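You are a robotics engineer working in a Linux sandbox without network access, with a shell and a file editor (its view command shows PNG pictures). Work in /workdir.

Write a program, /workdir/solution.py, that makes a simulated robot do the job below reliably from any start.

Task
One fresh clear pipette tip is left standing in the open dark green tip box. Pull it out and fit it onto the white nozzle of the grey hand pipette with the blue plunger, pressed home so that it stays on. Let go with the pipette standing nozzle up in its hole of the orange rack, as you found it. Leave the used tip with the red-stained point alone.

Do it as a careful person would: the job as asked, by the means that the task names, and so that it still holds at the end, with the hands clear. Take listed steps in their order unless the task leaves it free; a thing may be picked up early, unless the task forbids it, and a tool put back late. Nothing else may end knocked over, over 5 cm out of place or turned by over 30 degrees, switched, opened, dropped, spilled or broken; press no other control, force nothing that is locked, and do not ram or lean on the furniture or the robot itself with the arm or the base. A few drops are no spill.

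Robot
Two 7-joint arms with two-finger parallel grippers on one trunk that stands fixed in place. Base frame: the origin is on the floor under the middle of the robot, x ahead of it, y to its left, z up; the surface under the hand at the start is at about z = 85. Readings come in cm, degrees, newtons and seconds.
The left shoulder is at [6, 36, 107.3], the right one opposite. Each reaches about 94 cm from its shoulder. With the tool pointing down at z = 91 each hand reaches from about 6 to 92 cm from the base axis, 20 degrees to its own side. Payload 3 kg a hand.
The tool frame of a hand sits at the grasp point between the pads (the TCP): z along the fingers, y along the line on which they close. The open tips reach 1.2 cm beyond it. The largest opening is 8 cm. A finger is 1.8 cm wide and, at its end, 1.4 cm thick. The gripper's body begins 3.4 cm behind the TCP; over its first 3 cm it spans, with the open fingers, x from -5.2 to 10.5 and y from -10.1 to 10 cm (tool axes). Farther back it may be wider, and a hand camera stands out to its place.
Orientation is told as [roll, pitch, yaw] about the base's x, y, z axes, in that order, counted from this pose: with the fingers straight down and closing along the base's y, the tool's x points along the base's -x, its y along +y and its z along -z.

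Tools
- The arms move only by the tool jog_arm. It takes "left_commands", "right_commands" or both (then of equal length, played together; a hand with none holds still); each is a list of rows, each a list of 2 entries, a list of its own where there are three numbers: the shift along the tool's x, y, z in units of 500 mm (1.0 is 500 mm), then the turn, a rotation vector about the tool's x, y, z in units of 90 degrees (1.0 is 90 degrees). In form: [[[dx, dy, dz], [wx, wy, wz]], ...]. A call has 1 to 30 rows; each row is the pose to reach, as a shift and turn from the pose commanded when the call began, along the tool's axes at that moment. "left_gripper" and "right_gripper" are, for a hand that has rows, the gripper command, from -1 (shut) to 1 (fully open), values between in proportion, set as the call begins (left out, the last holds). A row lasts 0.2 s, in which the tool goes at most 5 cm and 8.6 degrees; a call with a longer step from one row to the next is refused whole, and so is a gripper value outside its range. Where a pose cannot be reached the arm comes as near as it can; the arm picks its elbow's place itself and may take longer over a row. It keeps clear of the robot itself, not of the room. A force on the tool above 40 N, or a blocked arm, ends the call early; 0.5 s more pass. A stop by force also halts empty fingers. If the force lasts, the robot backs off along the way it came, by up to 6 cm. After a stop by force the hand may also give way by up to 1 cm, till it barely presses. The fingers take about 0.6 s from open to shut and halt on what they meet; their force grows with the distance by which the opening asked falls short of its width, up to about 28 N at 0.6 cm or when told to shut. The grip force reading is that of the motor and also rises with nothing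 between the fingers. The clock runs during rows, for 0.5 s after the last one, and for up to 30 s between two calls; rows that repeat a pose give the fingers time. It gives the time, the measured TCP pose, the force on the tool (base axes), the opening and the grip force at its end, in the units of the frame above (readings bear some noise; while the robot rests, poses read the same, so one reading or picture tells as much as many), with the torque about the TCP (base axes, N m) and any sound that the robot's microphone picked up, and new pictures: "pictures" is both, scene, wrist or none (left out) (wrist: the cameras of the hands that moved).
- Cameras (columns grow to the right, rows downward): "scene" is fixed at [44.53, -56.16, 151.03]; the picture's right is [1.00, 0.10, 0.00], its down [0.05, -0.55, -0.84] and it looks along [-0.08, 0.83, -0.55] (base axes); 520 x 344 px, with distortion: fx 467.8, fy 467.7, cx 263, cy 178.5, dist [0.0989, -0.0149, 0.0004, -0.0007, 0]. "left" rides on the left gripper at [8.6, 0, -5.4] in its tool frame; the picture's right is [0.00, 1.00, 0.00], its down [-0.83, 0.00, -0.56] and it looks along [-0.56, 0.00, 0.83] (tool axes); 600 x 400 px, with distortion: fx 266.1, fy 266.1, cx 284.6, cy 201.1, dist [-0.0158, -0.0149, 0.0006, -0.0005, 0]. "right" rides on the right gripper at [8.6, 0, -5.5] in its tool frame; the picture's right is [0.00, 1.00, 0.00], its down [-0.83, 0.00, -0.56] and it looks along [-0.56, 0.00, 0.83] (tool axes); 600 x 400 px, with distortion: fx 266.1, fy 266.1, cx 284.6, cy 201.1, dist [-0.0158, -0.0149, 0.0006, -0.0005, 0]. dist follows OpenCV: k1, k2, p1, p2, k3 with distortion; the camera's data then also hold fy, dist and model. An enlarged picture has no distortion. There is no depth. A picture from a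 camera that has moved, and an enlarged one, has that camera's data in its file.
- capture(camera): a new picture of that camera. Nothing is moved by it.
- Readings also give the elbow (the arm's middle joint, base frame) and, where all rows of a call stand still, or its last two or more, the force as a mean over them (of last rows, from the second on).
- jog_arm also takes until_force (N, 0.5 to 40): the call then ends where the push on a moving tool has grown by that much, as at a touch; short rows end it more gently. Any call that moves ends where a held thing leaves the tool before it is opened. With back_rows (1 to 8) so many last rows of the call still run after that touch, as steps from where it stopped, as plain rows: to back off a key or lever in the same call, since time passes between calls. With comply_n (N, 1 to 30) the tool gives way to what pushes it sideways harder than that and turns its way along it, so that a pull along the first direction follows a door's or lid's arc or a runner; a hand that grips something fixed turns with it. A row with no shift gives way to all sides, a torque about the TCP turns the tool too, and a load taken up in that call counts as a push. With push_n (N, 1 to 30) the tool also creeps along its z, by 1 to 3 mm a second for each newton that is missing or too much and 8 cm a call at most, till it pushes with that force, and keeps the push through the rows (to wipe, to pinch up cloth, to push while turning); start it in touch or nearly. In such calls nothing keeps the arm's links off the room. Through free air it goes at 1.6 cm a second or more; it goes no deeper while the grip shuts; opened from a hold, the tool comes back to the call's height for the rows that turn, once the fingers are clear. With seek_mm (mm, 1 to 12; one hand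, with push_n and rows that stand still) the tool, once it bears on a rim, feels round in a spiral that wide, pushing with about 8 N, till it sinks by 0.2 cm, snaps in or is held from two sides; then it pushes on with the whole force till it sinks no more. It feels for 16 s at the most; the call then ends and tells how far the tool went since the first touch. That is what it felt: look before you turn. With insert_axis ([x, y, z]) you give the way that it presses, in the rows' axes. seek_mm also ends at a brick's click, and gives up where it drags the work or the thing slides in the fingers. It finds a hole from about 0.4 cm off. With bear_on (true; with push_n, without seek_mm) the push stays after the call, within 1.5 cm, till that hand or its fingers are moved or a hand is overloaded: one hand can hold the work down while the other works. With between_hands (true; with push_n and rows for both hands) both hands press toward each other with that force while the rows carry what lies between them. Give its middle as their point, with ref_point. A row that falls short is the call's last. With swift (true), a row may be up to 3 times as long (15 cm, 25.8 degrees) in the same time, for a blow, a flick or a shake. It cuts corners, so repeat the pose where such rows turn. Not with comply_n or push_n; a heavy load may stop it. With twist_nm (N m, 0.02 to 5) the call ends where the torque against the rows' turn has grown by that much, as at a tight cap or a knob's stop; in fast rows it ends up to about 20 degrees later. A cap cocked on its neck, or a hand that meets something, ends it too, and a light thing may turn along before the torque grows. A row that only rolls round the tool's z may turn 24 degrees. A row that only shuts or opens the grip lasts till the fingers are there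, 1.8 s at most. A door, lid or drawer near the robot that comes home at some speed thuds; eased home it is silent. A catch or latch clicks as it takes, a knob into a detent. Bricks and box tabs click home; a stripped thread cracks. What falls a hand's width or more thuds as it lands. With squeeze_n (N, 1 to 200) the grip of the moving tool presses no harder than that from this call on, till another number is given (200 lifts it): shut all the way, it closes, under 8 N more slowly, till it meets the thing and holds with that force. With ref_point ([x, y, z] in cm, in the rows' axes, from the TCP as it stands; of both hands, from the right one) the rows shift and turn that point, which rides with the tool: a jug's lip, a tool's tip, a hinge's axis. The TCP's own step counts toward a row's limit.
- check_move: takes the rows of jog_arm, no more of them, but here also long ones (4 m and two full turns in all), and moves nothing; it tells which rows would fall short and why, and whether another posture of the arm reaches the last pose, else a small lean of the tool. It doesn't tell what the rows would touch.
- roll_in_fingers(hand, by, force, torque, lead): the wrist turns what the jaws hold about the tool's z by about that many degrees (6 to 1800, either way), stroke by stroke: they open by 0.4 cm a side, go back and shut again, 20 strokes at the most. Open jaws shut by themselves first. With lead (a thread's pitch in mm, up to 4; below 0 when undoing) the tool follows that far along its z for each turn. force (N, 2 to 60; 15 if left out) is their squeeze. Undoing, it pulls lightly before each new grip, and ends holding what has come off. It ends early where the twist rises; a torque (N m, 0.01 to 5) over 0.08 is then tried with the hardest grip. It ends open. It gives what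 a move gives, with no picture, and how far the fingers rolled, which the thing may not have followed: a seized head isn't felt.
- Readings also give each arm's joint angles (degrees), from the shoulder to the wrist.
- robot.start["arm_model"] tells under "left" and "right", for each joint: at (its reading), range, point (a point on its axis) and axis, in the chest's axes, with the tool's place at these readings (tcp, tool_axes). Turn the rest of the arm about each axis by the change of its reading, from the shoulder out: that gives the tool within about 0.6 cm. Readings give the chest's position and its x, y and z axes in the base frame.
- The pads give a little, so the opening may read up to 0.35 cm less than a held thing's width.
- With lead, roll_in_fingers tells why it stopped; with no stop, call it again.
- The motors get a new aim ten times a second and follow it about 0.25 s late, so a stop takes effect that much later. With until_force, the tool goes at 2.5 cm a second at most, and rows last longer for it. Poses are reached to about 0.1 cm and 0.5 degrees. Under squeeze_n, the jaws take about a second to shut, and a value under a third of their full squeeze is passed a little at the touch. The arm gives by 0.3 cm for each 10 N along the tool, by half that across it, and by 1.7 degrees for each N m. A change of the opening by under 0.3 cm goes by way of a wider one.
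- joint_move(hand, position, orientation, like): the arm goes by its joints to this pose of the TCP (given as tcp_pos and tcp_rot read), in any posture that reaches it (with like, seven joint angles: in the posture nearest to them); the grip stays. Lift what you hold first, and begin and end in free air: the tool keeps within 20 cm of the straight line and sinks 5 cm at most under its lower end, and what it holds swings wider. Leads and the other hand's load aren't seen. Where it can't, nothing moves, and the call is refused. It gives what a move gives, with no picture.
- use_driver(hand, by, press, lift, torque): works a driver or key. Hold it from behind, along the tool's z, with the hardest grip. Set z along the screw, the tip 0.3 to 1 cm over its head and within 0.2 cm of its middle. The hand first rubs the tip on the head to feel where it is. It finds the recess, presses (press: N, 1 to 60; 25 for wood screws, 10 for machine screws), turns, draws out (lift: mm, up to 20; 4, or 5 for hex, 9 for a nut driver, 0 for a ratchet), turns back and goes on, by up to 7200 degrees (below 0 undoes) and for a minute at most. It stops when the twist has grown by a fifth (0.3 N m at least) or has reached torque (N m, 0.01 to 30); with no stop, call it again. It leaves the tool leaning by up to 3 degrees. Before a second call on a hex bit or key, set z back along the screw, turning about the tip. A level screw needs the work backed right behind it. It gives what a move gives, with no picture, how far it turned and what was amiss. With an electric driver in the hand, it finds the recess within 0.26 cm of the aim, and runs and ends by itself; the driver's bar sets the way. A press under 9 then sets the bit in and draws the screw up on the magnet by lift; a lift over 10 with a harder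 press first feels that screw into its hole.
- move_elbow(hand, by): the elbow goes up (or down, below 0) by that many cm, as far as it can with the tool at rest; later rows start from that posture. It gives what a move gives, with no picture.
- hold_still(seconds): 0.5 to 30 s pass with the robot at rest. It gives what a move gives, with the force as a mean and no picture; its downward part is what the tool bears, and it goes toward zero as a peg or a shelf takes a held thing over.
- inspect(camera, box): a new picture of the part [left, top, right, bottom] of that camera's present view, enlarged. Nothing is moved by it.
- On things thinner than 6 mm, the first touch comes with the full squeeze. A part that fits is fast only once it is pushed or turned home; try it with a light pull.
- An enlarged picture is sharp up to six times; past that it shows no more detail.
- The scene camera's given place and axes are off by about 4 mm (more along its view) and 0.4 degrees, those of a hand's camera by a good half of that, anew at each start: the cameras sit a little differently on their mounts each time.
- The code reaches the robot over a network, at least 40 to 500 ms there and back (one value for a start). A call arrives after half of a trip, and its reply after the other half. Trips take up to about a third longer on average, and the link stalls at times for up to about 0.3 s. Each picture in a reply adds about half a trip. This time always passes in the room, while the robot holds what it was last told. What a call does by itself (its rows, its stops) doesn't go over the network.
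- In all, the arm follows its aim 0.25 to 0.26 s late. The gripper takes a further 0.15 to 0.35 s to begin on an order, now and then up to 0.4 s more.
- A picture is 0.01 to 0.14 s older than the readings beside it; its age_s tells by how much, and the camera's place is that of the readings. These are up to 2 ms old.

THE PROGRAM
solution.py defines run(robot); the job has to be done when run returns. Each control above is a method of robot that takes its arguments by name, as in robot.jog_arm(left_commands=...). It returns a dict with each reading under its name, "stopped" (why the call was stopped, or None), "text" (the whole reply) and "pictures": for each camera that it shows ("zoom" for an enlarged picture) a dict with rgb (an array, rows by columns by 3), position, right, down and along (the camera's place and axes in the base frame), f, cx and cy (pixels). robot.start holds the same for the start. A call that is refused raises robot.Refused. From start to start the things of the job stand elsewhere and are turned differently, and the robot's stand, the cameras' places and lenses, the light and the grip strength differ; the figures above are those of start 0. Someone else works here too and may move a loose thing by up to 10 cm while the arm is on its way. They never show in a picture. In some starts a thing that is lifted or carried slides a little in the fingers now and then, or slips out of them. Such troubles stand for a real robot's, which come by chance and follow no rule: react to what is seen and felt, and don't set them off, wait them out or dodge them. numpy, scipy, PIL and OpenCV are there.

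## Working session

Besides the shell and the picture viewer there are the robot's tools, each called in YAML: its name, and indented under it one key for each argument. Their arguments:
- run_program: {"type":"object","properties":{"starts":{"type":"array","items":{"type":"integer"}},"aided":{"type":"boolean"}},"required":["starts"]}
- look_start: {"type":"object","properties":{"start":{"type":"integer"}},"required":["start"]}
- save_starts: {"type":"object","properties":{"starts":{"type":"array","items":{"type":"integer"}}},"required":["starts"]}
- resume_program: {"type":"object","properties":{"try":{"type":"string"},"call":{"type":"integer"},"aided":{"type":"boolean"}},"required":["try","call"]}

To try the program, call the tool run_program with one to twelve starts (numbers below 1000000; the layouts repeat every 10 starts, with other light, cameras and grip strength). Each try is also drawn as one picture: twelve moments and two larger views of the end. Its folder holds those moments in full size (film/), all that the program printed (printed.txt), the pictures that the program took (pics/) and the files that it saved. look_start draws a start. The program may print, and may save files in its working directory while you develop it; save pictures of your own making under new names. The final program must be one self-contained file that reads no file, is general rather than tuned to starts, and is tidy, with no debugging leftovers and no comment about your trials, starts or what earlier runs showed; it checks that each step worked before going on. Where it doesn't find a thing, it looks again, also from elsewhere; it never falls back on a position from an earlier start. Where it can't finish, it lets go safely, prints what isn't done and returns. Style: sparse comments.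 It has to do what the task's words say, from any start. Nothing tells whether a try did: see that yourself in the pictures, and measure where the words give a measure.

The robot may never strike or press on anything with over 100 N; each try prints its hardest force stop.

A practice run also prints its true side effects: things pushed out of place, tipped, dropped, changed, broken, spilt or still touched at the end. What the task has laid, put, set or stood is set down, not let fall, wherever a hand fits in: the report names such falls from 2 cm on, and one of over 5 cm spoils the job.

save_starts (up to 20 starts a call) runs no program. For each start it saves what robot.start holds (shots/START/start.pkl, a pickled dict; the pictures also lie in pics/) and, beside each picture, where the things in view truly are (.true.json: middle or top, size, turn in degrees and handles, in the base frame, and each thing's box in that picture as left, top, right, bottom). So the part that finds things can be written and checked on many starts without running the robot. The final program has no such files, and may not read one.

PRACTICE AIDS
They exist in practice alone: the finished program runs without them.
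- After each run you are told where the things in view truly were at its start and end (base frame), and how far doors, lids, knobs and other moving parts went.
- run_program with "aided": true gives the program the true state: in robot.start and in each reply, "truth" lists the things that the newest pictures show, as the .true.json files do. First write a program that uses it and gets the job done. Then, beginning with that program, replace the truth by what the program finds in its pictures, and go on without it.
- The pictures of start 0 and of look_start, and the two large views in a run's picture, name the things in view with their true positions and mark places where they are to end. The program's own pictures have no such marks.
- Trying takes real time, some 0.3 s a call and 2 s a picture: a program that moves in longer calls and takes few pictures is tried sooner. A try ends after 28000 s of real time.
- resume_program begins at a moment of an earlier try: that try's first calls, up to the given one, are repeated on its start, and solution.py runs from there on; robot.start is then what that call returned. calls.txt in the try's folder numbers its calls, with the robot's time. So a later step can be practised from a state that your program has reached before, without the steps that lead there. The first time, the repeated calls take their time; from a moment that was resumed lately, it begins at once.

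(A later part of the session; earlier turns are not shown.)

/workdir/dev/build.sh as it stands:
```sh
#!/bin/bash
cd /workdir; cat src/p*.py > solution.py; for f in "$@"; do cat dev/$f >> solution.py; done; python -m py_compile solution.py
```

```bash
cd /workdir; cat src/p6*.py
```

```text
HOLD_DEPTH, HOLD_DIP, LIFT = 10.2, 20, 0.5
SEAT_DEPTH = 0.7
Step = namedtuple("Step", "arm poses postures")


def way(place, dip, camera, stops):
    """Poses by azimuth, from a working place outward; a stop is (back, up, added dip)."""
    return lambda azimuth: [Pose(place - back * heading(azimuth) + up * UP, tool_axes(azimuth, dip + more, camera))
                            for back, up, more in stops]


def stands(tip):
    return tip.axis[2] < -0.97


def taking_way(tip, slant):
    """To the collar, with the fingers slanted toward the tip's point and the camera on that side."""
    if stands(tip):
        return way(tip.mouth, slant, -1, [(0.5, 0, 0), (0.5, 4, 0), (0.5, 11, 0), (10, 13, 45 - slant)])
    azimuth = np.degrees(np.arctan2(tip.axis[1], tip.axis[0]))
    dip = 90 - slant - np.degrees(np.arcsin(tip.axis[2]))
    place = tip.mouth + 0.7 * tip.axis - 0.5 * tool_axes(azimuth, dip, 1)[:, 2]
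    poses = way(place, dip, 1, [(0, 0, 0), (0, 4, 0), (0, 11, 0), (0, 15, 0)])
    return lambda azimuths: poses(np.full_like(azimuths, azimuth))


def ring(pose):
    """Five poses round this one in the plane of the camera's picture, and the pose itself."""
    plane = np.array([[0, 1, 0], [0.83, 0, 0.56]]) @ pose.axes.T
    return [shifted(pose, radius * heading(angle)[:2] @ plane)
            for angle, radius in ((295, 5), (210, 4), (150, 6), (65, 4.5), (0, 6.5), (0, 0))]


class Job:
    def __init__(self, robot):
        readings, aims = dict(robot.start), {}
        self.arms = [Arm(robot, name, readings, aims) for name in ("right", "left")]
        self.room = self.bench = self.deck = self.tip = self.taken_from = self.nozzle = None
        self.taking = self.fitting = self.holding = None
        self.lookouts = []  # with what they showed while the tip stood in the box
        self.standing_height = None  # of the hand that holds the pipette
        self.done = False

    @property
    def carrier(self):
        return next((arm for arm in self.arms if arm.has_tip), None)

    def other(self, arm):
        return self.arms[arm is self.arms[0]]

    def travel(self, arm, goal):
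        if abs(goal - arm.posture).max() > 4:
            for posture in self.room.route(arm, goal, self.other(arm)):
                arm.swing(posture)

    def approach(self, step):
        self.travel(step.arm, step.postures[-1])

    def scan(self, arm, pose):
        views = []
        for stop in ring(pose):
            arm.move(stop, step=3.5)
            views.append(arm.look())
        return Step(arm, [pose], [arm.posture]), views

    def measure(self, views):
        cloud = stereo(views)
        for arm in self.arms:
            cloud = cloud[norm(flat(cloud[:, :3] - arm.shoulder)) > 18]
            for centre, radius in zip(*arm.spheres(arm.posture)):
                cloud = cloud[norm(cloud[:, :3] - centre) > radius + 3]
        return cloud

    def find_things(self, lookouts, cloud, guesses):
        """Locate pipette, box and standing tip; returns the sides where the lid may be."""
        self.nozzle = pipette_guess(cloud, self.bench)
        if self.nozzle is None:
            raise Trouble("the pipette was not seen in its rack")
        for guess, (step, views) in product(guesses, lookouts):
            if views[-1].shows(guess, 15):
                close = step.arm.zoom(views[-1], guess - 2 * UP, 20)
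                deck = fit_deck(close, guess)
                if deck:
                    self.deck, self.tip = deck, find_standing_tip(close, deck)
                    return lid_sides(close, deck)
        raise Trouble("the tip box was not seen")

    def survey(self, attempt):
        """Map the bench from near the shoulders, and then more closely from above the work."""
        for arm in self.arms:
            inward = arm.side * (18, 18, 32, 4)[attempt % 4]
            arm.move(Pose(arm.shoulder + 27 * heading(inward / 2) + 24 * UP, tool_axes(inward, 70, -1)))
            arm.home = arm.posture
        lookouts = [self.scan(arm, arm.aim) for arm in self.arms]
        cloud = np.vstack([self.measure(views) for _, views in lookouts])
        self.bench = bench_height(cloud)
        self.room = Room(cloud[:, :3], self.bench)
        sides = self.find_things(lookouts, cloud, box_guesses(cloud, self.bench))

        middle = flat(self.deck.place + self.nozzle) / 2 + self.bench * UP
        overlook = way(middle, 84, -1, [(18, 42, 0)])
        cost, step = min((self.best_step(arm, overlook, 10) for arm in self.arms), key=lambda option: option[0])
        if cost < BLOCKED:
            self.approach(step)
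            step, views = self.scan(step.arm, step.poses[0])
            lookouts.insert(0, (step, views))
            seen_again = views[-1].shows(cloud[:, :3], 40) & (norm(flat(cloud[:, :3] - middle)) < 35)
            cloud = np.vstack([self.measure(views), cloud[~seen_again]])
            sides = min(sides, self.find_things(lookouts[:1], cloud, [self.deck.place]), key=len)
            self.travel(step.arm, step.arm.home)
        if self.tip:
            self.lookouts = lookouts

        points = cloud[:, :3]
        known = (abs((points - self.deck.place) @ self.deck.axes) < BOX / 2 + 1)[:, :2].all(1)
        known |= (norm(flat(points - self.nozzle)) < 2.5) & (points[:, 2] > self.bench + 6.5)
        self.room = Room(points[~known], self.bench)
        self.room.add(np.vstack([box_shape(self.deck, sides), self.nozzle]))

    def search(self):
        """Look for a dropped tip, as something new in the views of the bench."""
        for step, before in self.lookouts:
            arm, pose = step.arm, step.poses[0]
            self.approach(step)
            for guess in new_streaks(before, self.scan(arm, pose)[1], self.bench):
                self.tip = self.tip or self.study_loose_tip(arm, ring(pose)[2:5:2], guess)
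            self.travel(arm, arm.home)
            if self.tip:
                return
        raise Trouble("the fresh tip was not seen")

    def study_loose_tip(self, arm, poses, guess):
        views = []
        for pose in poses:
            arm.move(pose)
            views.append(arm.zoom(arm.look(), guess.mouth + TIP_LENGTH / 2 * guess.axis, 13))
        return fit_loose_tip(views, guess)

    def best_step(self, arm, route, margin=0.3):
        costs, postures = self.room.rate(arm, route, self.other(arm), margin)
        return costs.min(), Step(arm, route(AZIMUTHS[costs.argmin()]), postures[costs.argmin()])

    def best_pair(self, arm, slant, coming_from):
        """Fitting and holding from opposite sides, so that the holding hand is a dark ground for the nozzle."""
        holder = self.other(arm)
        fit = way(self.nozzle, -slant, 1, [(0.2, -0.5, 0), (3, 0, 0), (0.2, 4, 0), (4, 12, 0)])
        hold = way(self.nozzle - HOLD_DEPTH * UP, HOLD_DIP, -1, [(0.2, 0, 0), (5, 0, 0), (6, 7, 0)])
        (fit_costs, fits), (hold_costs, holds) = self.room.rate(arm, fit), self.room.rate(holder, hold)
        fit_costs += np.square(norm(fits[:, -1] - coming_from) / 80)
        costs = fit_costs[:, None] + hold_costs + np.square(((AZIMUTHS[:, None] - AZIMUTHS) % 360 - 180) / 8)
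        (first, first_radii), (second, second_radii) = arm.spheres(fits[:, 0]), holder.spheres(holds[:, 0])
        for i, j in zip(*np.unravel_index(np.argsort(costs, None)[:200], costs.shape)):
            if (norm(first[i, :, None] - second[j]) - first_radii[:, None] - second_radii).min() > 1:
                return costs[i, j], Step(arm, fit(AZIMUTHS[i]), fits[i]), Step(holder, hold(AZIMUTHS[j]), holds[j])
        return BLOCKED, None, None

    def options(self, slant):
        for arm in self.arms:
            cost, taking = self.best_step(arm, taking_way(self.tip, slant))
            if cost < BLOCKED:
                more, fitting, holding = self.best_pair(arm, slant, taking.postures[2])
                yield cost + more, taking, fitting, holding

    def plan(self):
        arm = self.carrier
        if arm:
            slant = min(np.degrees(np.arcsin(arm.load.axis[2])), 25)
            cost, self.fitting, self.holding = self.best_pair(arm, slant, self.taking.postures[2])
        else:
            for slant in (25, 32) if stands(self.tip) else (10, -10, 25):
                cost, *steps = min(self.options(slant), key=lambda option: option[0], default=[BLOCKED])
                if cost < BLOCKED:
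                    self.taking, self.fitting, self.holding = steps
                    break
        if cost >= BLOCKED:
            raise Trouble("the arms have no room to take the tip and fit it")

    def take_tip(self):
        arm, poses, postures = self.taking
        self.approach(self.taking)
        if stands(self.tip):
            view = arm.zoom(arm.look(), self.deck.place, 11)
            deck = fit_deck(view, self.deck.place)
            tip = deck and find_standing_tip(view, deck)
        else:
            sideways = 2 * poses[-1].axes[:, 1]
            tip = self.study_loose_tip(arm, [shifted(poses[-1], sideways), shifted(poses[-1], -sideways)], self.tip)
        if tip is None or norm(tip.mouth - self.tip.mouth) > 1.5:
            raise Trouble("the tip is no longer where it was seen")
        self.taking = Step(arm, [shifted(pose, tip.mouth - self.tip.mouth) for pose in poses], postures)
        grasp, _, out, _ = self.taking.poses
        arm.grip(3.5 if stands(tip) else 2.4)
        arm.swing(postures[2])
        arm.trail = [out]
        arm.move(shifted(grasp, 2 * UP), step=0.5, until_force=8)
        arm.feel_down(grasp.place)
        if norm(grasp.place - arm.pose.place) > 1.2:
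            raise Trouble("the hand met something above the tip")
        arm.grip(0)
        if abs(arm.opening - 0.85) > 0.25:
            arm.grip(3.5)
            raise Trouble("the fingers did not close on the collar")
        between_pads = arm.pose.axes * [1, 0, 1]
        arm.load = Line((tip.mouth - arm.pose.place) @ between_pads, unit(tip.axis @ between_pads))
        self.taken_from = tip
        arm.shift(2 * UP, step=0.5)
        arm.retreat()
        self.check_tip()

    def check_tip(self):
        if not self.carrier:
            raise Trouble("the tip has left the fingers")

    def check_barrel(self):
        if abs(self.holding.arm.opening - 2) > 0.35:
            raise Trouble("the pipette's barrel is not between the fingers")

    def hold_pipette(self):
        """It stands on its plunger, which would give way under the tip."""
        arm, (grasp, near, far), _ = self.holding
        self.approach(self.holding)
        arm.trail = [far]
        views = [arm.look()]
        arm.move(near, step=1.2, opening=6)
        views.append(arm.look())
        top, quality = fit_pipette(views, self.nozzle)
        if quality < 1 or norm(top - self.nozzle) > 1.5:
            raise Trouble("the pipette is no longer where it was seen")
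        self.check_tip()
        grasp, near = (shifted(pose, top - self.nozzle) for pose in (grasp, near))
        arm.trail.append(near)
        arm.move(shifted(grasp, 0.3 * (near.place - grasp.place)), step=0.5, until_force=8)
        arm.creep(grasp.place, until_force=8)
        self.standing_height = arm.pose.place[2]
        arm.grip(0)
        self.check_barrel()
        arm.shift(LIFT * UP, step=0.25)
        self.nozzle = top + LIFT * UP

    def stand_pipette(self):
        arm = self.holding.arm
        for _ in range(10):
            if arm.pose.place[2] < self.standing_height + 0.1 or arm.reading("force")[2] > 1.5:
                break
            arm.shift(-0.1 * UP, rest=4)
        arm.grip(6)
        self.standing_height = None
        arm.retreat()

    def push(self):
        """Force between tip and nozzle, as both wrists feel it."""
        return (self.fitting.arm.reading("force")[2] - self.holding.arm.reading("force")[2]) / 2

    def line_up(self, arm):
        """Find the nozzle, and how the tip lies in the fingers, from two places above it."""
        def over_nozzle(by):
            return shifted(arm.aim, self.nozzle + by - arm.tip.mouth)

        aside = [over_nozzle(3.8 * UP + side * arm.pose.axes[:, 1]) for side in (1.3, -1.3, 0)]
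        first = next((pose for pose in aside if self.room.allows(arm, pose, self.holding.arm)), aside[-1])
        nozzles, collars, cones = [], [], []
        for pose in (first, over_nozzle(1.8 * UP)):
            arm.move(pose, step=0.5, until_force=6)
            view = arm.look()
            self.check_tip()
            nozzles.append(arm.zoom(view, self.nozzle - 0.3 * UP, 3.2))
            for views, along, height in ((collars, 1.4, 4.5), (cones, 7, 6)):
                views.append(arm.zoom(view, arm.tip.mouth + along * arm.tip.axis, height).in_tool_axes(arm.pose))
        nozzle, quality = fit_nozzle(nozzles, self.nozzle)
        if quality < 0.9:
            raise Trouble("the nozzle was not seen under the tip")
        self.nozzle = nozzle
        load, quality = fit_held_tip(collars, cones, arm.load)
        if quality > 0.7:
            arm.load = load

    def press(self, arm, target):
        """Set the tip upright and creep down until it bears on something; tells whether it snapped home."""
        self.check_barrel()
        for share in (1, 0.5, 0):
            seated = arm.pose_for(Line(target - SEAT_DEPTH * UP, unit(share * UP + (1 - share) * arm.tip.axis)))
            if self.room.allows(arm, seated, self.holding.arm):
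                break
        arm.move(shifted(seated, (SEAT_DEPTH + 1.5) * UP), step=0.1, rest=3)
        snapped = False
        for _ in range(40):
            self.check_tip()
            error = target - arm.tip.mouth
            depth = error[2]
            if depth > 1.8 or self.push() > (9 if snapped else np.interp(depth, [-0.5, 0.5], [4, 13])):
                break
            steer = 0.4 * flat(error) if depth < -0.1 else 0
            snapped |= "snap" in arm.shift(steer - 0.15 * UP, step=0.08, rest=3)["text"]
        return snapped

    def ease_to(self, arm, push):
        """Move along the nozzle, by 1 cm at most; tells whether the push passed this value."""
        side = np.sign(self.push() - push)
        for _ in range(14):
            arm.shift(0.07 * side * UP, rest=4)
            if (self.push() - push) * side <= 0:
                return True
        return False

    def fit_tip(self):
        arm, (*_, above, far), _ = self.fitting
        forward = unit(flat(above.place - far.place))
        arm.trail = [far]
        arm.move(shifted(above, 1.5 * UP), step=1.2)
        arm.trail.append(above)
        for ahead in (0, 0, 0.2, -0.2, 0.4, -0.4):
            self.line_up(arm)
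            snapped = self.press(arm, self.nozzle + ahead * forward)
            if snapped and self.ease_to(arm, -1.2) and self.ease_to(arm, 8):  # a light pull, then home again
                break
            arm.shift((self.nozzle[2] + 1.8 - arm.tip.mouth[2]) * UP, step=0.2)
        else:
            raise Trouble("the tip did not snap onto the nozzle")
        self.ease_to(arm, 1.5)

    def let_go(self):
        arm, (seated, back, _, far), _ = self.fitting
        mouth = arm.tip.mouth
        arm.grip(5)
        arm.load, arm.trail = None, [far]
        self.room.add(mouth[None] + TIP_LENGTH * UP)
        arm.shift(flat(back.place - seated.place), step=0.7)
        self.stand_pipette()
        for pose in (arm.aim, shifted(arm.aim, (far.place - arm.aim.place) / 3)):
            arm.move(pose)
            if tip_shows(arm.zoom(arm.look(), mouth + 4 * UP, 8), mouth) > 0.55:
                self.done = True
        if not self.done:
            raise Trouble("the tip was not seen on the nozzle after letting go")

    def work(self, attempt):
        self.survey(attempt)
        if not (self.tip or self.carrier):
            self.search()
        self.plan()
        if not self.carrier:
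            self.take_tip()
        self.approach(self.fitting)
        self.check_tip()
        self.hold_pipette()
        self.fit_tip()
        self.let_go()

    def back_off(self):
        """Leave the pipette standing and take both arms out of the way."""
        if self.standing_height is not None:
            self.fitting.arm.retreat()
            self.stand_pipette()
        for arm in self.arms:
            arm.retreat()
        for arm in sorted(self.arms, key=lambda arm: arm.pose.place[2]):
            if not arm.has_tip:
                arm.load = None
            if self.room:
                self.travel(arm, arm.home)
            if not arm.load and arm.opening < 7.5:
                arm.grip(8)

    def put_back(self):
        """Set the held tip down where it was taken."""
        arm, (_, _, out, _), postures = self.taking
        self.approach(self.taking)
        arm.swing(postures[2])
        arm.trail = [out]
        rest = arm.pose_for(self.taken_from)
        for ahead in (0, 0.4, -0.4):
            goal = shifted(rest, ahead * flat(rest.axes[:, 2]))
            arm.move(shifted(goal, TIP_LENGTH * UP), step=0.5)
            arm.feel_down(goal.place)
            if norm(goal.place - arm.pose.place) < 2:
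                break
        arm.grip(2.4)


def run(robot):
    job = Job(robot)

    def tried(step, *arguments):
        try:
            step(*arguments)
            return True
        except Trouble as trouble:
            print(f"{step.__name__}: {trouble}")
            return False

    for attempt in range(8):
        tried(job.work, attempt)
        clear = any(tried(job.back_off) for _ in range(4))
        if job.done or not clear:
            break
    if job.carrier:
        any(tried(job.put_back) for _ in range(2))
        any(tried(job.back_off) for _ in range(4))
    print("The tip is on the nozzle." if job.done else "Not done: the fresh tip is not fitted on the pipette.")
```

```bash
cd /workdir; bash dev/build.sh dbg.py; cat dev/sum.sh; cat dev/load.py; ls runs | tail -5
```

```text
#!/bin/bash
for d in "$@"; do echo -n "${d#runs/}: "; grep -E "^[0-9]+ [0-9.]+ .* right .* w 0\.[0-9]+" -o $d/notes.txt | awk '{w=$NF; if (w-p>0.025||p-w>0.025) printf "%s@%s:%s  ", $1,$2,w; p=w}'; echo -n " looks $(grep -c fit_nozzle $d/notes.txt) tilt"; grep -B1 fit_nozzle $d/notes.txt | grep -oE "fresh.*" | grep -oE "[0-9]+\)" | tr -d ')' | tr '\n' ' '; grep -oE "heard: .*" $d/notes.txt | cut -c8- | tr '\n' ' '; echo; done
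import glob,pickle,time,sys
exec(''.join(open(f).read() for f in sorted(glob.glob('/workdir/src/p*.py'))))
def rpy2R(r): return Rotation.from_euler('xyz',r,degrees=True).as_matrix()@FINGERS_DOWN
def oldlog(run):
    return {n:(p,r,t) for n,p,r,t in pickle.load(open(f'/workdir/runs/{run}/log.pkl','rb'))}
def lay(s):
    if s%10 not in (2,5,8): return np.eye(3),np.zeros(3)
    return Rotation.from_euler('z',-45,degrees=True).as_matrix(),np.array([35.4,7.06,0])
def bench(s,X): M,o=lay(s); return (X-o)@M
def world(s,X): M,o=lay(s); return np.array(X,float)@M.T+o
def bgr(v): return np.ascontiguousarray(v.rgb[:,:,::-1]).clip(0,255).astype(np.uint8)
def dots(im,uv,c=(0,0,255),r=1):
    for u in np.reshape(uv,(-1,2)):
        if abs(u).max()<5000: cv2.circle(im,(int(round(u[0]*16)),int(round(u[1]*16))),int(r*16),c,-1,cv2.LINE_AA,4)
    return im
def tile(ims,cols,name='/workdir/dev/t.png',size=None):
    H=max(i.shape[0] for i in ims); W=max(i.shape[1] for i in ims); o=[]
    for i in ims:
        c=np.zeros((H,W,3),np.uint8); c[:i.shape[0],:i.shape[1]]=i; o.append(cv2.resize(c,size,interpolation=cv2.INTER_AREA) if size else c)
    while len(o)%cols: o.append(o[0]*0)
    cv2.imwrite(name,np.vstack([np.hstack(o[i:i+cols]) for i in range(0,len(o),cols)]))
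np.set_printoptions(precision=2,suppress=True,linewidth=180)
def revive(x):
    if isinstance(x,tuple) and x[0]=='view': return View(x[1])
    if isinstance(x,tuple) and x[0]=='pose': return Pose(x[1],x[2])
    if isinstance(x,tuple) and x[0]=='line': return Line(x[1],x[2])
    if isinstance(x,list): return [revive(y) for y in x]
    return x
def calls(run,name): return [(revive(a),revive(r)) for n,a,r in pickle.load(open(f'/workdir/runs/{run}/log.pkl','rb')) if n==name]
def topdown(s,X,z0=82,span=30):
    B=bench(s,X[:,:3]); B=B[np.argsort(B[:,2])]
    im=np.zeros((400,600,3),np.uint8); col=cv2.applyColorMap(((B[:,2]-z0)/span*255).clip(0,255).astype(np.uint8)[:,None],cv2.COLORMAP_JET)[:,0]; col[B[:,2]>110]=255
    u=((B[:,1]+75)*4).astype(int); v=((B[:,0]-0)*4).astype(int); k=(u>=0)&(u<600)&(v>=0)&(v<400); im[v[k],u[k]]=col[k]; return im
OB={'post':([47.3,24.2,85],[50.3,30,200]),'red':([68,1.2,85],[80.2,11.6,90]),'prong':([69.2,10.4,85],[70.7,11.6,95.4]),'prong2':([69.2,1.2,85],[80,4.2,95.4]),'vial':([65.5,-28,85],[74.7,-9.2,97.3]),
'lid':([69.3,21.7,90],[77,34.6,96]),'lid2':([70.4,21.7,90],[77,34.6,99]),'lid3':([71.6,21.7,90],[77,34.6,102]),'pip':([45,-2.6,85],[47,-.6,97.3]),'noz':([45.6,-2,85],[46.4,-1.2,105.9]),'rack':([42.4,-21,85],[49.6,1,90.5]),'table':([28,-200,0],[200,200,85]),'bottle':([68,-45,85],[85,-29,100])}
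def trueclear(s,arm,q,skip=(),n=3):
    C,r=arm.spheres(np.array(q,float),False); C=bench(s,C); res=[]
    for k,(lo,hi) in OB.items():
        if k not in skip: res.append((round(float((norm(np.maximum(0,np.maximum(np.array(lo)-C,C-np.array(hi))))-r).min()),1),k))
    return sorted(res)[:n]
def arms(s):
    st=pickle.load(open(f'/workdir/shots/{s%20}/start.pkl','rb')); return [Arm(None,h,st,{}) for h in('right','left')]
021_start21
021_start22
021_start23
021_start24
021_start6
```

run_program:
  starts: [6,18,20,22]
  aided: true

```text
start 6: the program ran to its end; ended at 501 s after 308 calls; force stops 0; side effects: none; picture: runs/022_start6/film.png
truly, at the start (base frame, cm): hand pipette middle [46.0, -1.6, 96.7], turned -90.0 degrees; glass vial middle [67.0, -22.9, 94.3], turned -101.0 degrees; glass vial middle [67.0, -26.1, 94.3], turned -77.0 degrees; glass vial middle [71.1, -13.2, 94.3], turned -67.0 degrees; glass vial middle [71.1, -16.4, 94.3], turned -93.0 degrees; glass vial middle [71.1, -19.7, 94.3], turned -69.0 degrees; vial rack middle [70.1, -18.5, 93.0], turned -90.0 degrees; glass vial middle [71.1, -21.3, 94.3], turned -82.0 degrees; glass vial middle [73.2, -16.4, 94.3], turned -90.0 degrees; glass vial middle [73.2, -18.0, 94.3], turned -103.0 degrees; fresh pipette tip middle [62.2, 23.0, 91.2], turned -90.0 degrees; tube rack middle [46.0, -10.0, 87.7], turned -90.0 degrees; glass vial middle [73.2, -19.7, 94.3], turned -66.0 degrees; sample pot cap middle [61.9, -34.6, 90.1], turned -90.0 degrees; used pipette tip middle [56.7, -25.7, 85.3], turned -160.0 degrees; tip box middle [64.6, 28.2, 89.5], turned -90.0 degrees
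truly, at the end (base frame, cm): hand pipette middle [46.0, -1.5, 96.7], turned -90.0 degrees; fresh pipette tip middle [46.0, -1.5, 109.6], turned -41.0 degrees
truly, parts that move: tip box lid turns from 0 (shut) to 115 (open) degrees: 110 at the start, 110 to 110.4 on the way, 110.4 at the end; shaker table slides from -3 (shut) to 3 (open) mm: 0 at the start, 0 to 0 on the way, 0 at the end
work: the right arm was stopped: stopped in row 1 (right hand): the held thing left the tool; the commanded pose is now the measured one
back_off: the left arm left its planned way
The tip is on the nozzle.

start 18: the program ran to its end; ended at 212 s after 153 calls; force stops 0; side effects: none; picture: runs/022_start18/film.png
truly, at the start (base frame, cm): hand pipette middle [66.8, -26.6, 96.7], turned -135.0 degrees; tube rack middle [60.8, -32.5, 87.7], turned -135.0 degrees; sample pot cap middle [54.7, -61.2, 90.1], turned -135.0 degrees; glass vial middle [67.7, -55.4, 94.3], turned -133.0 degrees; used pipette tip middle [57.3, -51.2, 85.3], turned 155.0 degrees; glass vial middle [68.9, -54.2, 94.3], turned -120.0 degrees; glass vial middle [70.0, -53.1, 94.3], turned -107.0 degrees; glass vial middle [71.2, -51.9, 94.3], turned -144.0 degrees
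truly, at the end (base frame, cm): hand pipette middle [66.8, -26.6, 96.7], turned -135.0 degrees; glass vial middle [74.6, -48.5, 94.3], turned -155.0 degrees; glass vial middle [73.4, -49.6, 94.3], turned -118.0 degrees; glass vial middle [72.3, -50.8, 94.3], turned -131.0 degrees; glass vial middle [76.0, -49.9, 94.3], turned -152.0 degrees; glass vial middle [71.2, -51.9, 94.3], turned -144.0 degrees; glass vial middle [74.9, -51.1, 94.3], turned -115.0 degrees; glass vial middle [73.7, -52.2, 94.3], turned -128.0 degrees; glass vial middle [70.0, -53.1, 94.3], turned -107.0 degrees; glass vial middle [77.5, -51.4, 94.3], turned -149.0 degrees; glass vial middle [72.6, -53.4, 94.3], turned -141.0 degrees; glass vial middle [76.3, -52.5, 94.3], turned -112.0 degrees; glass vial middle [68.9, -54.2, 94.3], turned -120.0 degrees; glass vial middle [75.2, -53.7, 94.3], turned -125.0 degrees; glass vial middle [71.5, -54.5, 94.3], turned -154.0 degrees; tube rack middle [60.8, -32.5, 87.7], turned -135.0 degrees
truly, parts that move: tip box lid turns from 0 (shut) to 115 (open) degrees: 110 at the start, 110 to 110 on the way, 110 at the end; shaker table slides from -3 (shut) to 3 (open) mm: 0 at the start, 0 to 0 on the way, 0 at the end; pump switch turns from 0 (shut) to 24 (open) degrees: -0 at the start, -0 to -0 on the way, -0 at the end; pump speed dial turns from 0 (shut) to 180 (open) degrees: 120 at the start, 120 to 120 on the way, 120 at the end
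work: the right arm was stopped: stopped (right hand): the held thing left the tool; the commanded pose is now the measured one
~~~~~~^^
  File "solution.py", line 806, in search
    for guess in new_streaks(before, self.scan(arm, pose)[1], self.bench):
                 ^^^^^^^^^^^
NameError: name 'new_streaks' is not defined

start 20: the program ran to its end; ended at 505 s after 283 calls; force stops 0; side effects: none; picture: runs/022_start20/film.png
truly, at the start (base frame, cm): hand pipette middle [46.0, -1.6, 96.7], turned -90.0 degrees; glass vial middle [67.0, -13.2, 94.3], turned -73.0 degrees; glass vial middle [67.0, -11.5, 94.3], turned -110.0 degrees; glass vial middle [67.0, -14.8, 94.3], turned -86.0 degrees; glass vial middle [67.0, -16.4, 94.3], turned -99.0 degrees; glass vial middle [67.0, -18.0, 94.3], turned -62.0 degrees; glass vial middle [67.0, -19.6, 94.3], turned -75.0 degrees; tube rack middle [46.0, -10.0, 87.7], turned -90.0 degrees; glass vial middle [67.0, -21.3, 94.3], turned -88.0 degrees; glass vial middle [69.1, -13.2, 94.3], turned -70.0 degrees; glass vial middle [69.1, -11.5, 94.3], turned -107.0 degrees; glass vial middle [69.1, -14.8, 94.3], turned -83.0 degrees; glass vial middle [67.0, -22.9, 94.3], turned -101.0 degrees; glass vial middle [69.1, -16.4, 94.3], turned -96.0 degrees; glass vial middle [69.1, -18.0, 94.3], turned -109.0 degrees; glass vial middle [69.1, -19.6, 94.3], turned -72.0 degrees
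truly, at the end (base frame, cm): hand pipette middle [46.0, -1.5, 96.7], turned -90.0 degrees; fresh pipette tip middle [46.1, -1.6, 109.6], turned -87.0 degrees
truly, parts that move: tip box lid turns from 0 (shut) to 115 (open) degrees: 110 at the start, 110 to 110.2 on the way, 110.2 at the end; pipette plunger slides from 0 (shut) to 14 (open) mm: -0 at the start, -0 to -0 on the way, -0 at the end
work: the right arm was stopped: stopped in row 7 (right hand): the held thing left the tool; the commanded pose is now the measured one
back_off: the left arm left its planned way
The tip is on the nozzle.

start 22: the program ran to its end; ended at 245 s after 158 calls; force stops 0; side effects: none; picture: runs/022_start22/film.png
truly, at the start (base frame, cm): hand pipette middle [66.8, -26.6, 96.7], turned -135.0 degrees; sample pot cap middle [54.7, -61.2, 90.1], turned -135.0 degrees; glass vial middle [71.2, -51.9, 94.3], turned -144.0 degrees; tube rack middle [60.8, -32.5, 87.7], turned -135.0 degrees; glass vial middle [72.3, -50.8, 94.3], turned -131.0 degrees; used pipette tip middle [57.3, -51.2, 85.3], turned 155.0 degrees; glass vial middle [73.4, -49.6, 94.3], turned -118.0 degrees; glass vial middle [72.6, -53.4, 94.3], turned -141.0 degrees; sample pot middle [54.7, -61.2, 87.7], turned -135.0 degrees; glass vial middle [74.6, -48.5, 94.3], turned -155.0 degrees; glass vial middle [73.7, -52.2, 94.3], turned -128.0 degrees; vial rack middle [71.8, -55.6, 93.0], turned -135.0 degrees; glass vial middle [74.9, -51.1, 94.3], turned -115.0 degrees; glass vial middle [74.1, -54.8, 94.3], turned -138.0 degrees; glass vial middle [76.0, -49.9, 94.3], turned -152.0 degrees; glass vial middle [75.2, -53.7, 94.3], turned -125.0 degrees
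truly, at the end (base frame, cm): hand pipette middle [66.8, -26.6, 96.7], turned -135.0 degrees; glass vial middle [74.6, -48.5, 94.3], turned -155.0 degrees; glass vial middle [73.4, -49.6, 94.3], turned -118.0 degrees; glass vial middle [72.3, -50.8, 94.3], turned -131.0 degrees; glass vial middle [76.0, -49.9, 94.3], turned -152.0 degrees; glass vial middle [71.2, -51.9, 94.3], turned -144.0 degrees; glass vial middle [74.9, -51.1, 94.3], turned -115.0 degrees; glass vial middle [73.7, -52.2, 94.3], turned -128.0 degrees; glass vial middle [70.0, -53.1, 94.3], turned -107.0 degrees; glass vial middle [77.5, -51.4, 94.3], turned -149.0 degrees; glass vial middle [72.6, -53.4, 94.3], turned -141.0 degrees; glass vial middle [76.3, -52.5, 94.3], turned -112.0 degrees; glass vial middle [68.9, -54.2, 94.3], turned -120.0 degrees; glass vial middle [75.2, -53.7, 94.3], turned -125.0 degrees; glass vial middle [71.5, -54.5, 94.3], turned -154.0 degrees; tube rack middle [60.8, -32.5, 87.7], turned -135.0 degrees
truly, parts that move: tip box lid turns from 0 (shut) to 115 (open) degrees: 110 at the start, 110 to 110.1 on the way, 110.1 at the end; pump switch turns from 0 (shut) to 24 (open) degrees: -0 at the start, -0 to -0 on the way, -0 at the end
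work: the right arm was stopped: stopped (right hand): the held thing left the tool; the commanded pose is now the measured one
~~~~~~^^
  File "solution.py", line 806, in search
    for guess in new_streaks(before, self.scan(arm, pose)[1], self.bench):
                 ^^^^^^^^^^^
NameError: name 'new_streaks' is not defined
```

```bash
cd /workdir; for s in 6 18 20 22; do echo == $s; grep -n -B12 "left the tool" runs/022_start$s/notes.txt | grep -v truth | cut -c1-190; done; bash dev/sum.sh runs/022_*
```

```text
== 6
70-67 105.7 joint right [62.06, 13.06, 108.65] F [-0.7, -0.7, -0.6] w 8.01 [19, 24, 20, 95, 42, 40, -80] off 1 
72-* fit_deck (view [64.85 28.24 94.1 ]) -> P[64.68 28.26 94.06]az90 0.0s
73-* find_standing_tip (view P[64.68 28.26 94.06]az90) -> ([62.27 23.05 95.66] [-0. -0. -1.]) 0.0s
74-71 110.2 jog_a right [62.06, 13.05, 108.69] F [-0.9, 0.3, -0.2] w 3.48 [19, 24, 20, 95, 42, 40, -80]  
75-72 111.5 joint right [62.13, 18.42, 107.84] F [0.5, 0.2, 1.0] w 3.48 [18, 32, 27, 90, 53, 35, -90] off 1 
76-73 112.7 joint right [62.49, 22.52, 106.72] F [0.0, -0.7, -0.7] w 3.48 [19, 38, 31, 84, 65, 31, -101] off 0 
77-74 117.5 jog_a right [62.23, 22.57, 97.67] F [0.7, 0.9, 0.7] w 3.48 [18, 47, 34, 84, 70, 27, -113]  
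78-75 120.7 jog_a right [62.22, 22.45, 96.68] F [0.3, -0.3, 0.5] w 3.48 [17, 48, 34, 84, 70, 26, -114]  
79-76 123.8 jog_a right [62.33, 22.59, 95.68] F [0.5, -0.2, 0.6] w 3.48 [17, 49, 34, 84, 70, 26, -115]  
80-77 126.0 jog_a right [62.33, 22.59, 95.68] F [0.4, 0.8, 0.3] w 0.87 [17, 49, 34, 84, 70, 26, -115]  
81-78 127.7 jog_a right [62.2, 22.54, 97.68] F [0.6, 0.5, -0.1] w 0.0 [17, 47, 34, 84, 69, 27, -113]  
82:79 128.7 jog_a right [62.19, 22.54, 97.66] F [-0.5, -0.2, 0.4] w 0.0 [17, 47, 34, 84, 69, 27, -113]  stopped in row 1 (right hand): the held thing left the tool; the commanded pose is now
== 18
74-71 100.0 jog_a right [88.02, -27.06, 108.56] F [0.3, 0.6, -1.2] w 3.5 [5, 36, -2, 77, 46, 38, -66]  
75-72 101.1 joint right [92.12, -22.81, 107.74] F [0.2, -0.5, -0.3] w 3.5 [3, 46, 5, 66, 53, 32, -74] off 1 
76-73 102.3 joint right [95.28, -20.94, 106.63] F [-0.4, 1.3, -0.5] w 3.5 [2, 55, 12, 54, 60, 27, -82] off 2 
77-74 106.8 jog_a right [95.33, -20.93, 97.59] F [0.4, 0.6, -0.2] w 3.5 [1, 62, 14, 52, 68, 24, -93]  
78-75 109.7 jog_a right [95.37, -20.98, 96.56] F [-0.5, -0.4, -1.0] w 3.5 [1, 64, 14, 52, 68, 24, -93]  
79-76 112.5 jog_a right [95.35, -20.93, 95.65] F [0.1, 0.3, 0.8] w 3.5 [1, 65, 15, 51, 68, 24, -94]  
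80-77 114.4 jog_a right [95.35, -20.93, 95.64] F [-0.3, 0.0, -0.1] w 0.87 [1, 65, 15, 51, 68, 24, -94]  
81-78 116.0 jog_a right [95.33, -20.91, 97.63] F [-0.2, 0.8, 0.5] w 0.87 [1, 63, 14, 52, 67, 24, -92]  
82-79 118.5 jog_a right [95.4, -20.92, 106.61] F [0.1, 0.0, 0.2] w 0.87 [2, 56, 10, 54, 62, 28, -82]  
83-* roomroute (None right [-35.71  14.72  21.76 121.4  106.29 101.52  45.64] left) -> (3, 7) 1.5s
84-80 121.3 joint right [90.18, -24.42, 112.45] F [0.1, 1.4, 0.0] w 0.87 [-5, 43, 10, 64, 60, 48, -63] off 0 
85-81 122.7 joint right [81.64, -27.94, 117.76] F [-0.8, 0.1, -0.3] w 0.87 [-12, 30, 9, 75, 60, 70, -45] off 0 
86:82 123.9 joint right [81.03, -28.76, 117.74] F [-0.5, -0.7, 0.3] w 0.0 [-14, 29, 10, 78, 64, 70, -38] off 17 stopped (right hand): the held thing left the tool; the commanded pose is now 
== 20
70-67 119.5 joint right [61.83, 13.07, 108.79] F [0.3, -1.0, 0.4] w 7.97 [22, 23, 17, 96, 45, 40, -81] off 1 
72-* fit_deck (view [64.6  28.34 94.22]) -> P[64.62 28.33 94.08]az90 0.0s
73-* find_standing_tip (view P[64.62 28.33 94.08]az90) -> ([62.24 23.1  95.68] [-0. -0. -1.]) 0.0s
74-71 124.6 jog_a right [61.84, 13.07, 108.8] F [-0.3, 1.2, 0.4] w 3.51 [22, 23, 17, 96, 44, 40, -81]  
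75-72 126.1 joint right [61.92, 18.47, 107.81] F [0.0, -0.5, 0.1] w 3.51 [21, 31, 23, 90, 55, 36, -91] off 0 
76-73 127.4 joint right [62.2, 22.61, 106.85] F [0.4, 0.3, -0.1] w 3.51 [20, 38, 30, 84, 65, 31, -101] off 1 
77-74 132.3 jog_a right [62.19, 22.52, 97.69] F [-0.7, 0.1, -0.4] w 3.51 [18, 46, 33, 84, 70, 28, -113]  
78-75 135.6 jog_a right [62.39, 22.61, 96.64] F [0.3, -0.1, -0.5] w 3.51 [18, 48, 33, 84, 70, 27, -114]  
79-76 138.7 jog_a right [62.17, 22.54, 95.63] F [0.6, -0.6, 1.0] w 3.51 [18, 49, 33, 84, 71, 27, -115]  
80-77 140.7 jog_a right [62.16, 22.54, 95.63] F [-0.2, -0.1, -0.1] w 0.87 [18, 49, 33, 84, 71, 27, -115]  
81-78 142.7 jog_a right [62.06, 22.54, 97.7] F [-0.4, -0.4, 0.2] w 0.87 [18, 46, 33, 85, 70, 27, -113]  
82:79 145.0 jog_a right [62.13, 22.53, 103.86] F [-0.5, 0.1, 0.4] w 0.01 [18, 41, 32, 85, 67, 29, -105]  stopped in row 7 (right hand): the held thing left the tool; the commanded pose is no
== 22
77-74 117.4 jog_a right [87.91, -26.95, 108.79] F [0.9, -0.6, -0.3] w 3.46 [6, 36, -3, 77, 46, 38, -66]  
78-75 118.7 joint right [92.01, -22.72, 107.97] F [-0.8, 0.3, 0.7] w 3.46 [4, 45, 4, 66, 53, 32, -74] off 1 
79-76 120.0 joint right [95.18, -20.84, 106.84] F [-0.3, 0.6, 0.0] w 3.46 [2, 55, 11, 55, 61, 27, -81] off 1 
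80-77 124.9 jog_a right [95.17, -20.82, 97.66] F [-0.2, -0.1, -0.1] w 3.46 [0, 62, 17, 54, 65, 23, -92]  
81-78 127.9 jog_a right [95.23, -20.89, 96.73] F [-0.3, -0.6, 0.1] w 3.46 [0, 63, 17, 53, 65, 23, -93]  
82-79 131.1 jog_a right [95.29, -20.9, 95.67] F [-0.1, -0.4, -0.6] w 3.46 [0, 65, 18, 52, 65, 22, -94]  
83-80 133.1 jog_a right [95.3, -20.95, 95.67] F [-0.6, 0.5, 0.0] w 0.86 [0, 65, 18, 52, 66, 22, -94]  
84-81 134.9 jog_a right [95.17, -20.93, 97.67] F [0.1, 0.6, 0.3] w 0.86 [1, 62, 14, 54, 69, 24, -94]  
85-82 137.5 jog_a right [95.15, -20.83, 106.69] F [-0.4, -0.7, 0.3] w 0.85 [3, 54, 10, 55, 63, 27, -83]  
86-* roomroute (None right [-36.16  17.42  22.35 118.01 103.   103.25  47.52] left) -> (3, 7) 1.6s
87-83 141.0 joint right [85.13, -25.69, 114.21] F [-0.9, 0.6, -0.4] w 0.85 [-14, 31, 20, 83, 67, 43, -60] off 0 
88-84 142.8 joint right [79.55, -30.2, 117.23] F [0.1, 0.0, 0.6] w 0.87 [-23, 23, 19, 91, 75, 62, -28] off 2 
89:85 143.9 joint right [79.47, -30.4, 117.25] F [-0.8, 0.4, 0.8] w 0.02 [-23, 23, 19, 91, 74, 62, -26] off 33 stopped (right hand): the held thing left the tool; the commanded pose is now t
022_start18: 77@114.4:0.87  82@123.9:0.0   looks 0 tiltthud 
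022_start20: 77@140.7:0.87  79@145.0:0.01  163@290.6:0.85   looks 1 tilt0 snap 
022_start22: 80@133.1:0.86  85@143.9:0.02   looks 0 tiltthud, thud 
022_start6: 77@126.0:0.87  78@127.7:0.0  163@264.3:0.87   looks 2 tilt0 2 snap 
```

```bash
cd /workdir; bash dev/sum.sh runs/021_*; sed -n '/def take_tip/,/def hold/p' dev/src_021/p6_job.py; grep -n "def taking_way" -A8 dev/src_021/p6_job.py;  grep -n "slant" dev/src_021/p6_job.py
```

```text
021_start11: 77@113.6:0.88   looks 2 tilt0 0 snap 
021_start14: 78@110.0:0.87   looks 4 tilt2 2 2 2 snap 
021_start16: 78@110.7:0.86   looks 2 tilt1 1 snap 
021_start17: 78@107.4:0.87  83@116.8:0.83   looks 2 tilt1 1 snap 
021_start18: 78@109.0:0.88   looks 6 tilt13 13 12 12 12 12 snap 
021_start19: 77@119.8:0.87   looks 2 tilt1 1 snap 
021_start20: 77@129.1:0.85  79@133.5:0.0   looks 0 tilt
021_start21: 78@117.3:0.89   looks 2 tilt0 0 snap 
021_start22: 79@125.6:0.88  82@133.0:0.84   looks 10 tilt2 2 2 2 3 3 3 3 3 3 snap 
021_start23: 77@102.4:0.86   looks 2 tilt1 0 snap 
021_start24: 77@123.4:0.88   looks 6 tilt1 1 1 1 1 1 snap 
021_start6: 77@118.3:0.9  89@136.1:0.85   looks 6 tilt2 2 2 2 2 2 snap 
    def take_tip(self):
        arm, poses, postures = self.taking
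        self.travel(self.taking)
        view = arm.zoom(arm.look(), self.deck.place, 11)
        deck = fit_deck(view, self.deck.place)
        mouth = find_mouth(view, deck) if deck else None
        if mouth is None or norm(mouth - self.mouth) > 1.2:
            raise Trouble("the tip is no longer where it was seen")
        grasp, _, out, _ = (shifted(pose, mouth - self.mouth) for pose in poses)
        arm.grip(3.5)
        arm.swing(postures[2])
        arm.trail = [out]
        arm.move(shifted(grasp, 2 * UP), step=1.2)
        arm.creep(grasp.place, until_force=8)
        arm.grip(0)
        if abs(arm.opening - 0.85) > 0.25:
            arm.grip(3.5)
            raise Trouble("the fingers did not close on the collar")
        arm.tip = Line(mouth, -UP)
        arm.load[:, 1] = 0  # the pads have centred it
        arm.shift(2 * UP, step=0.5)
        arm.retreat()
        self.check_held(arm)

    def check_held(self, arm):
        if not arm.has_tip:
            raise Trouble("the tip slipped out of the fingers")

    def hold_pipette(self):
```

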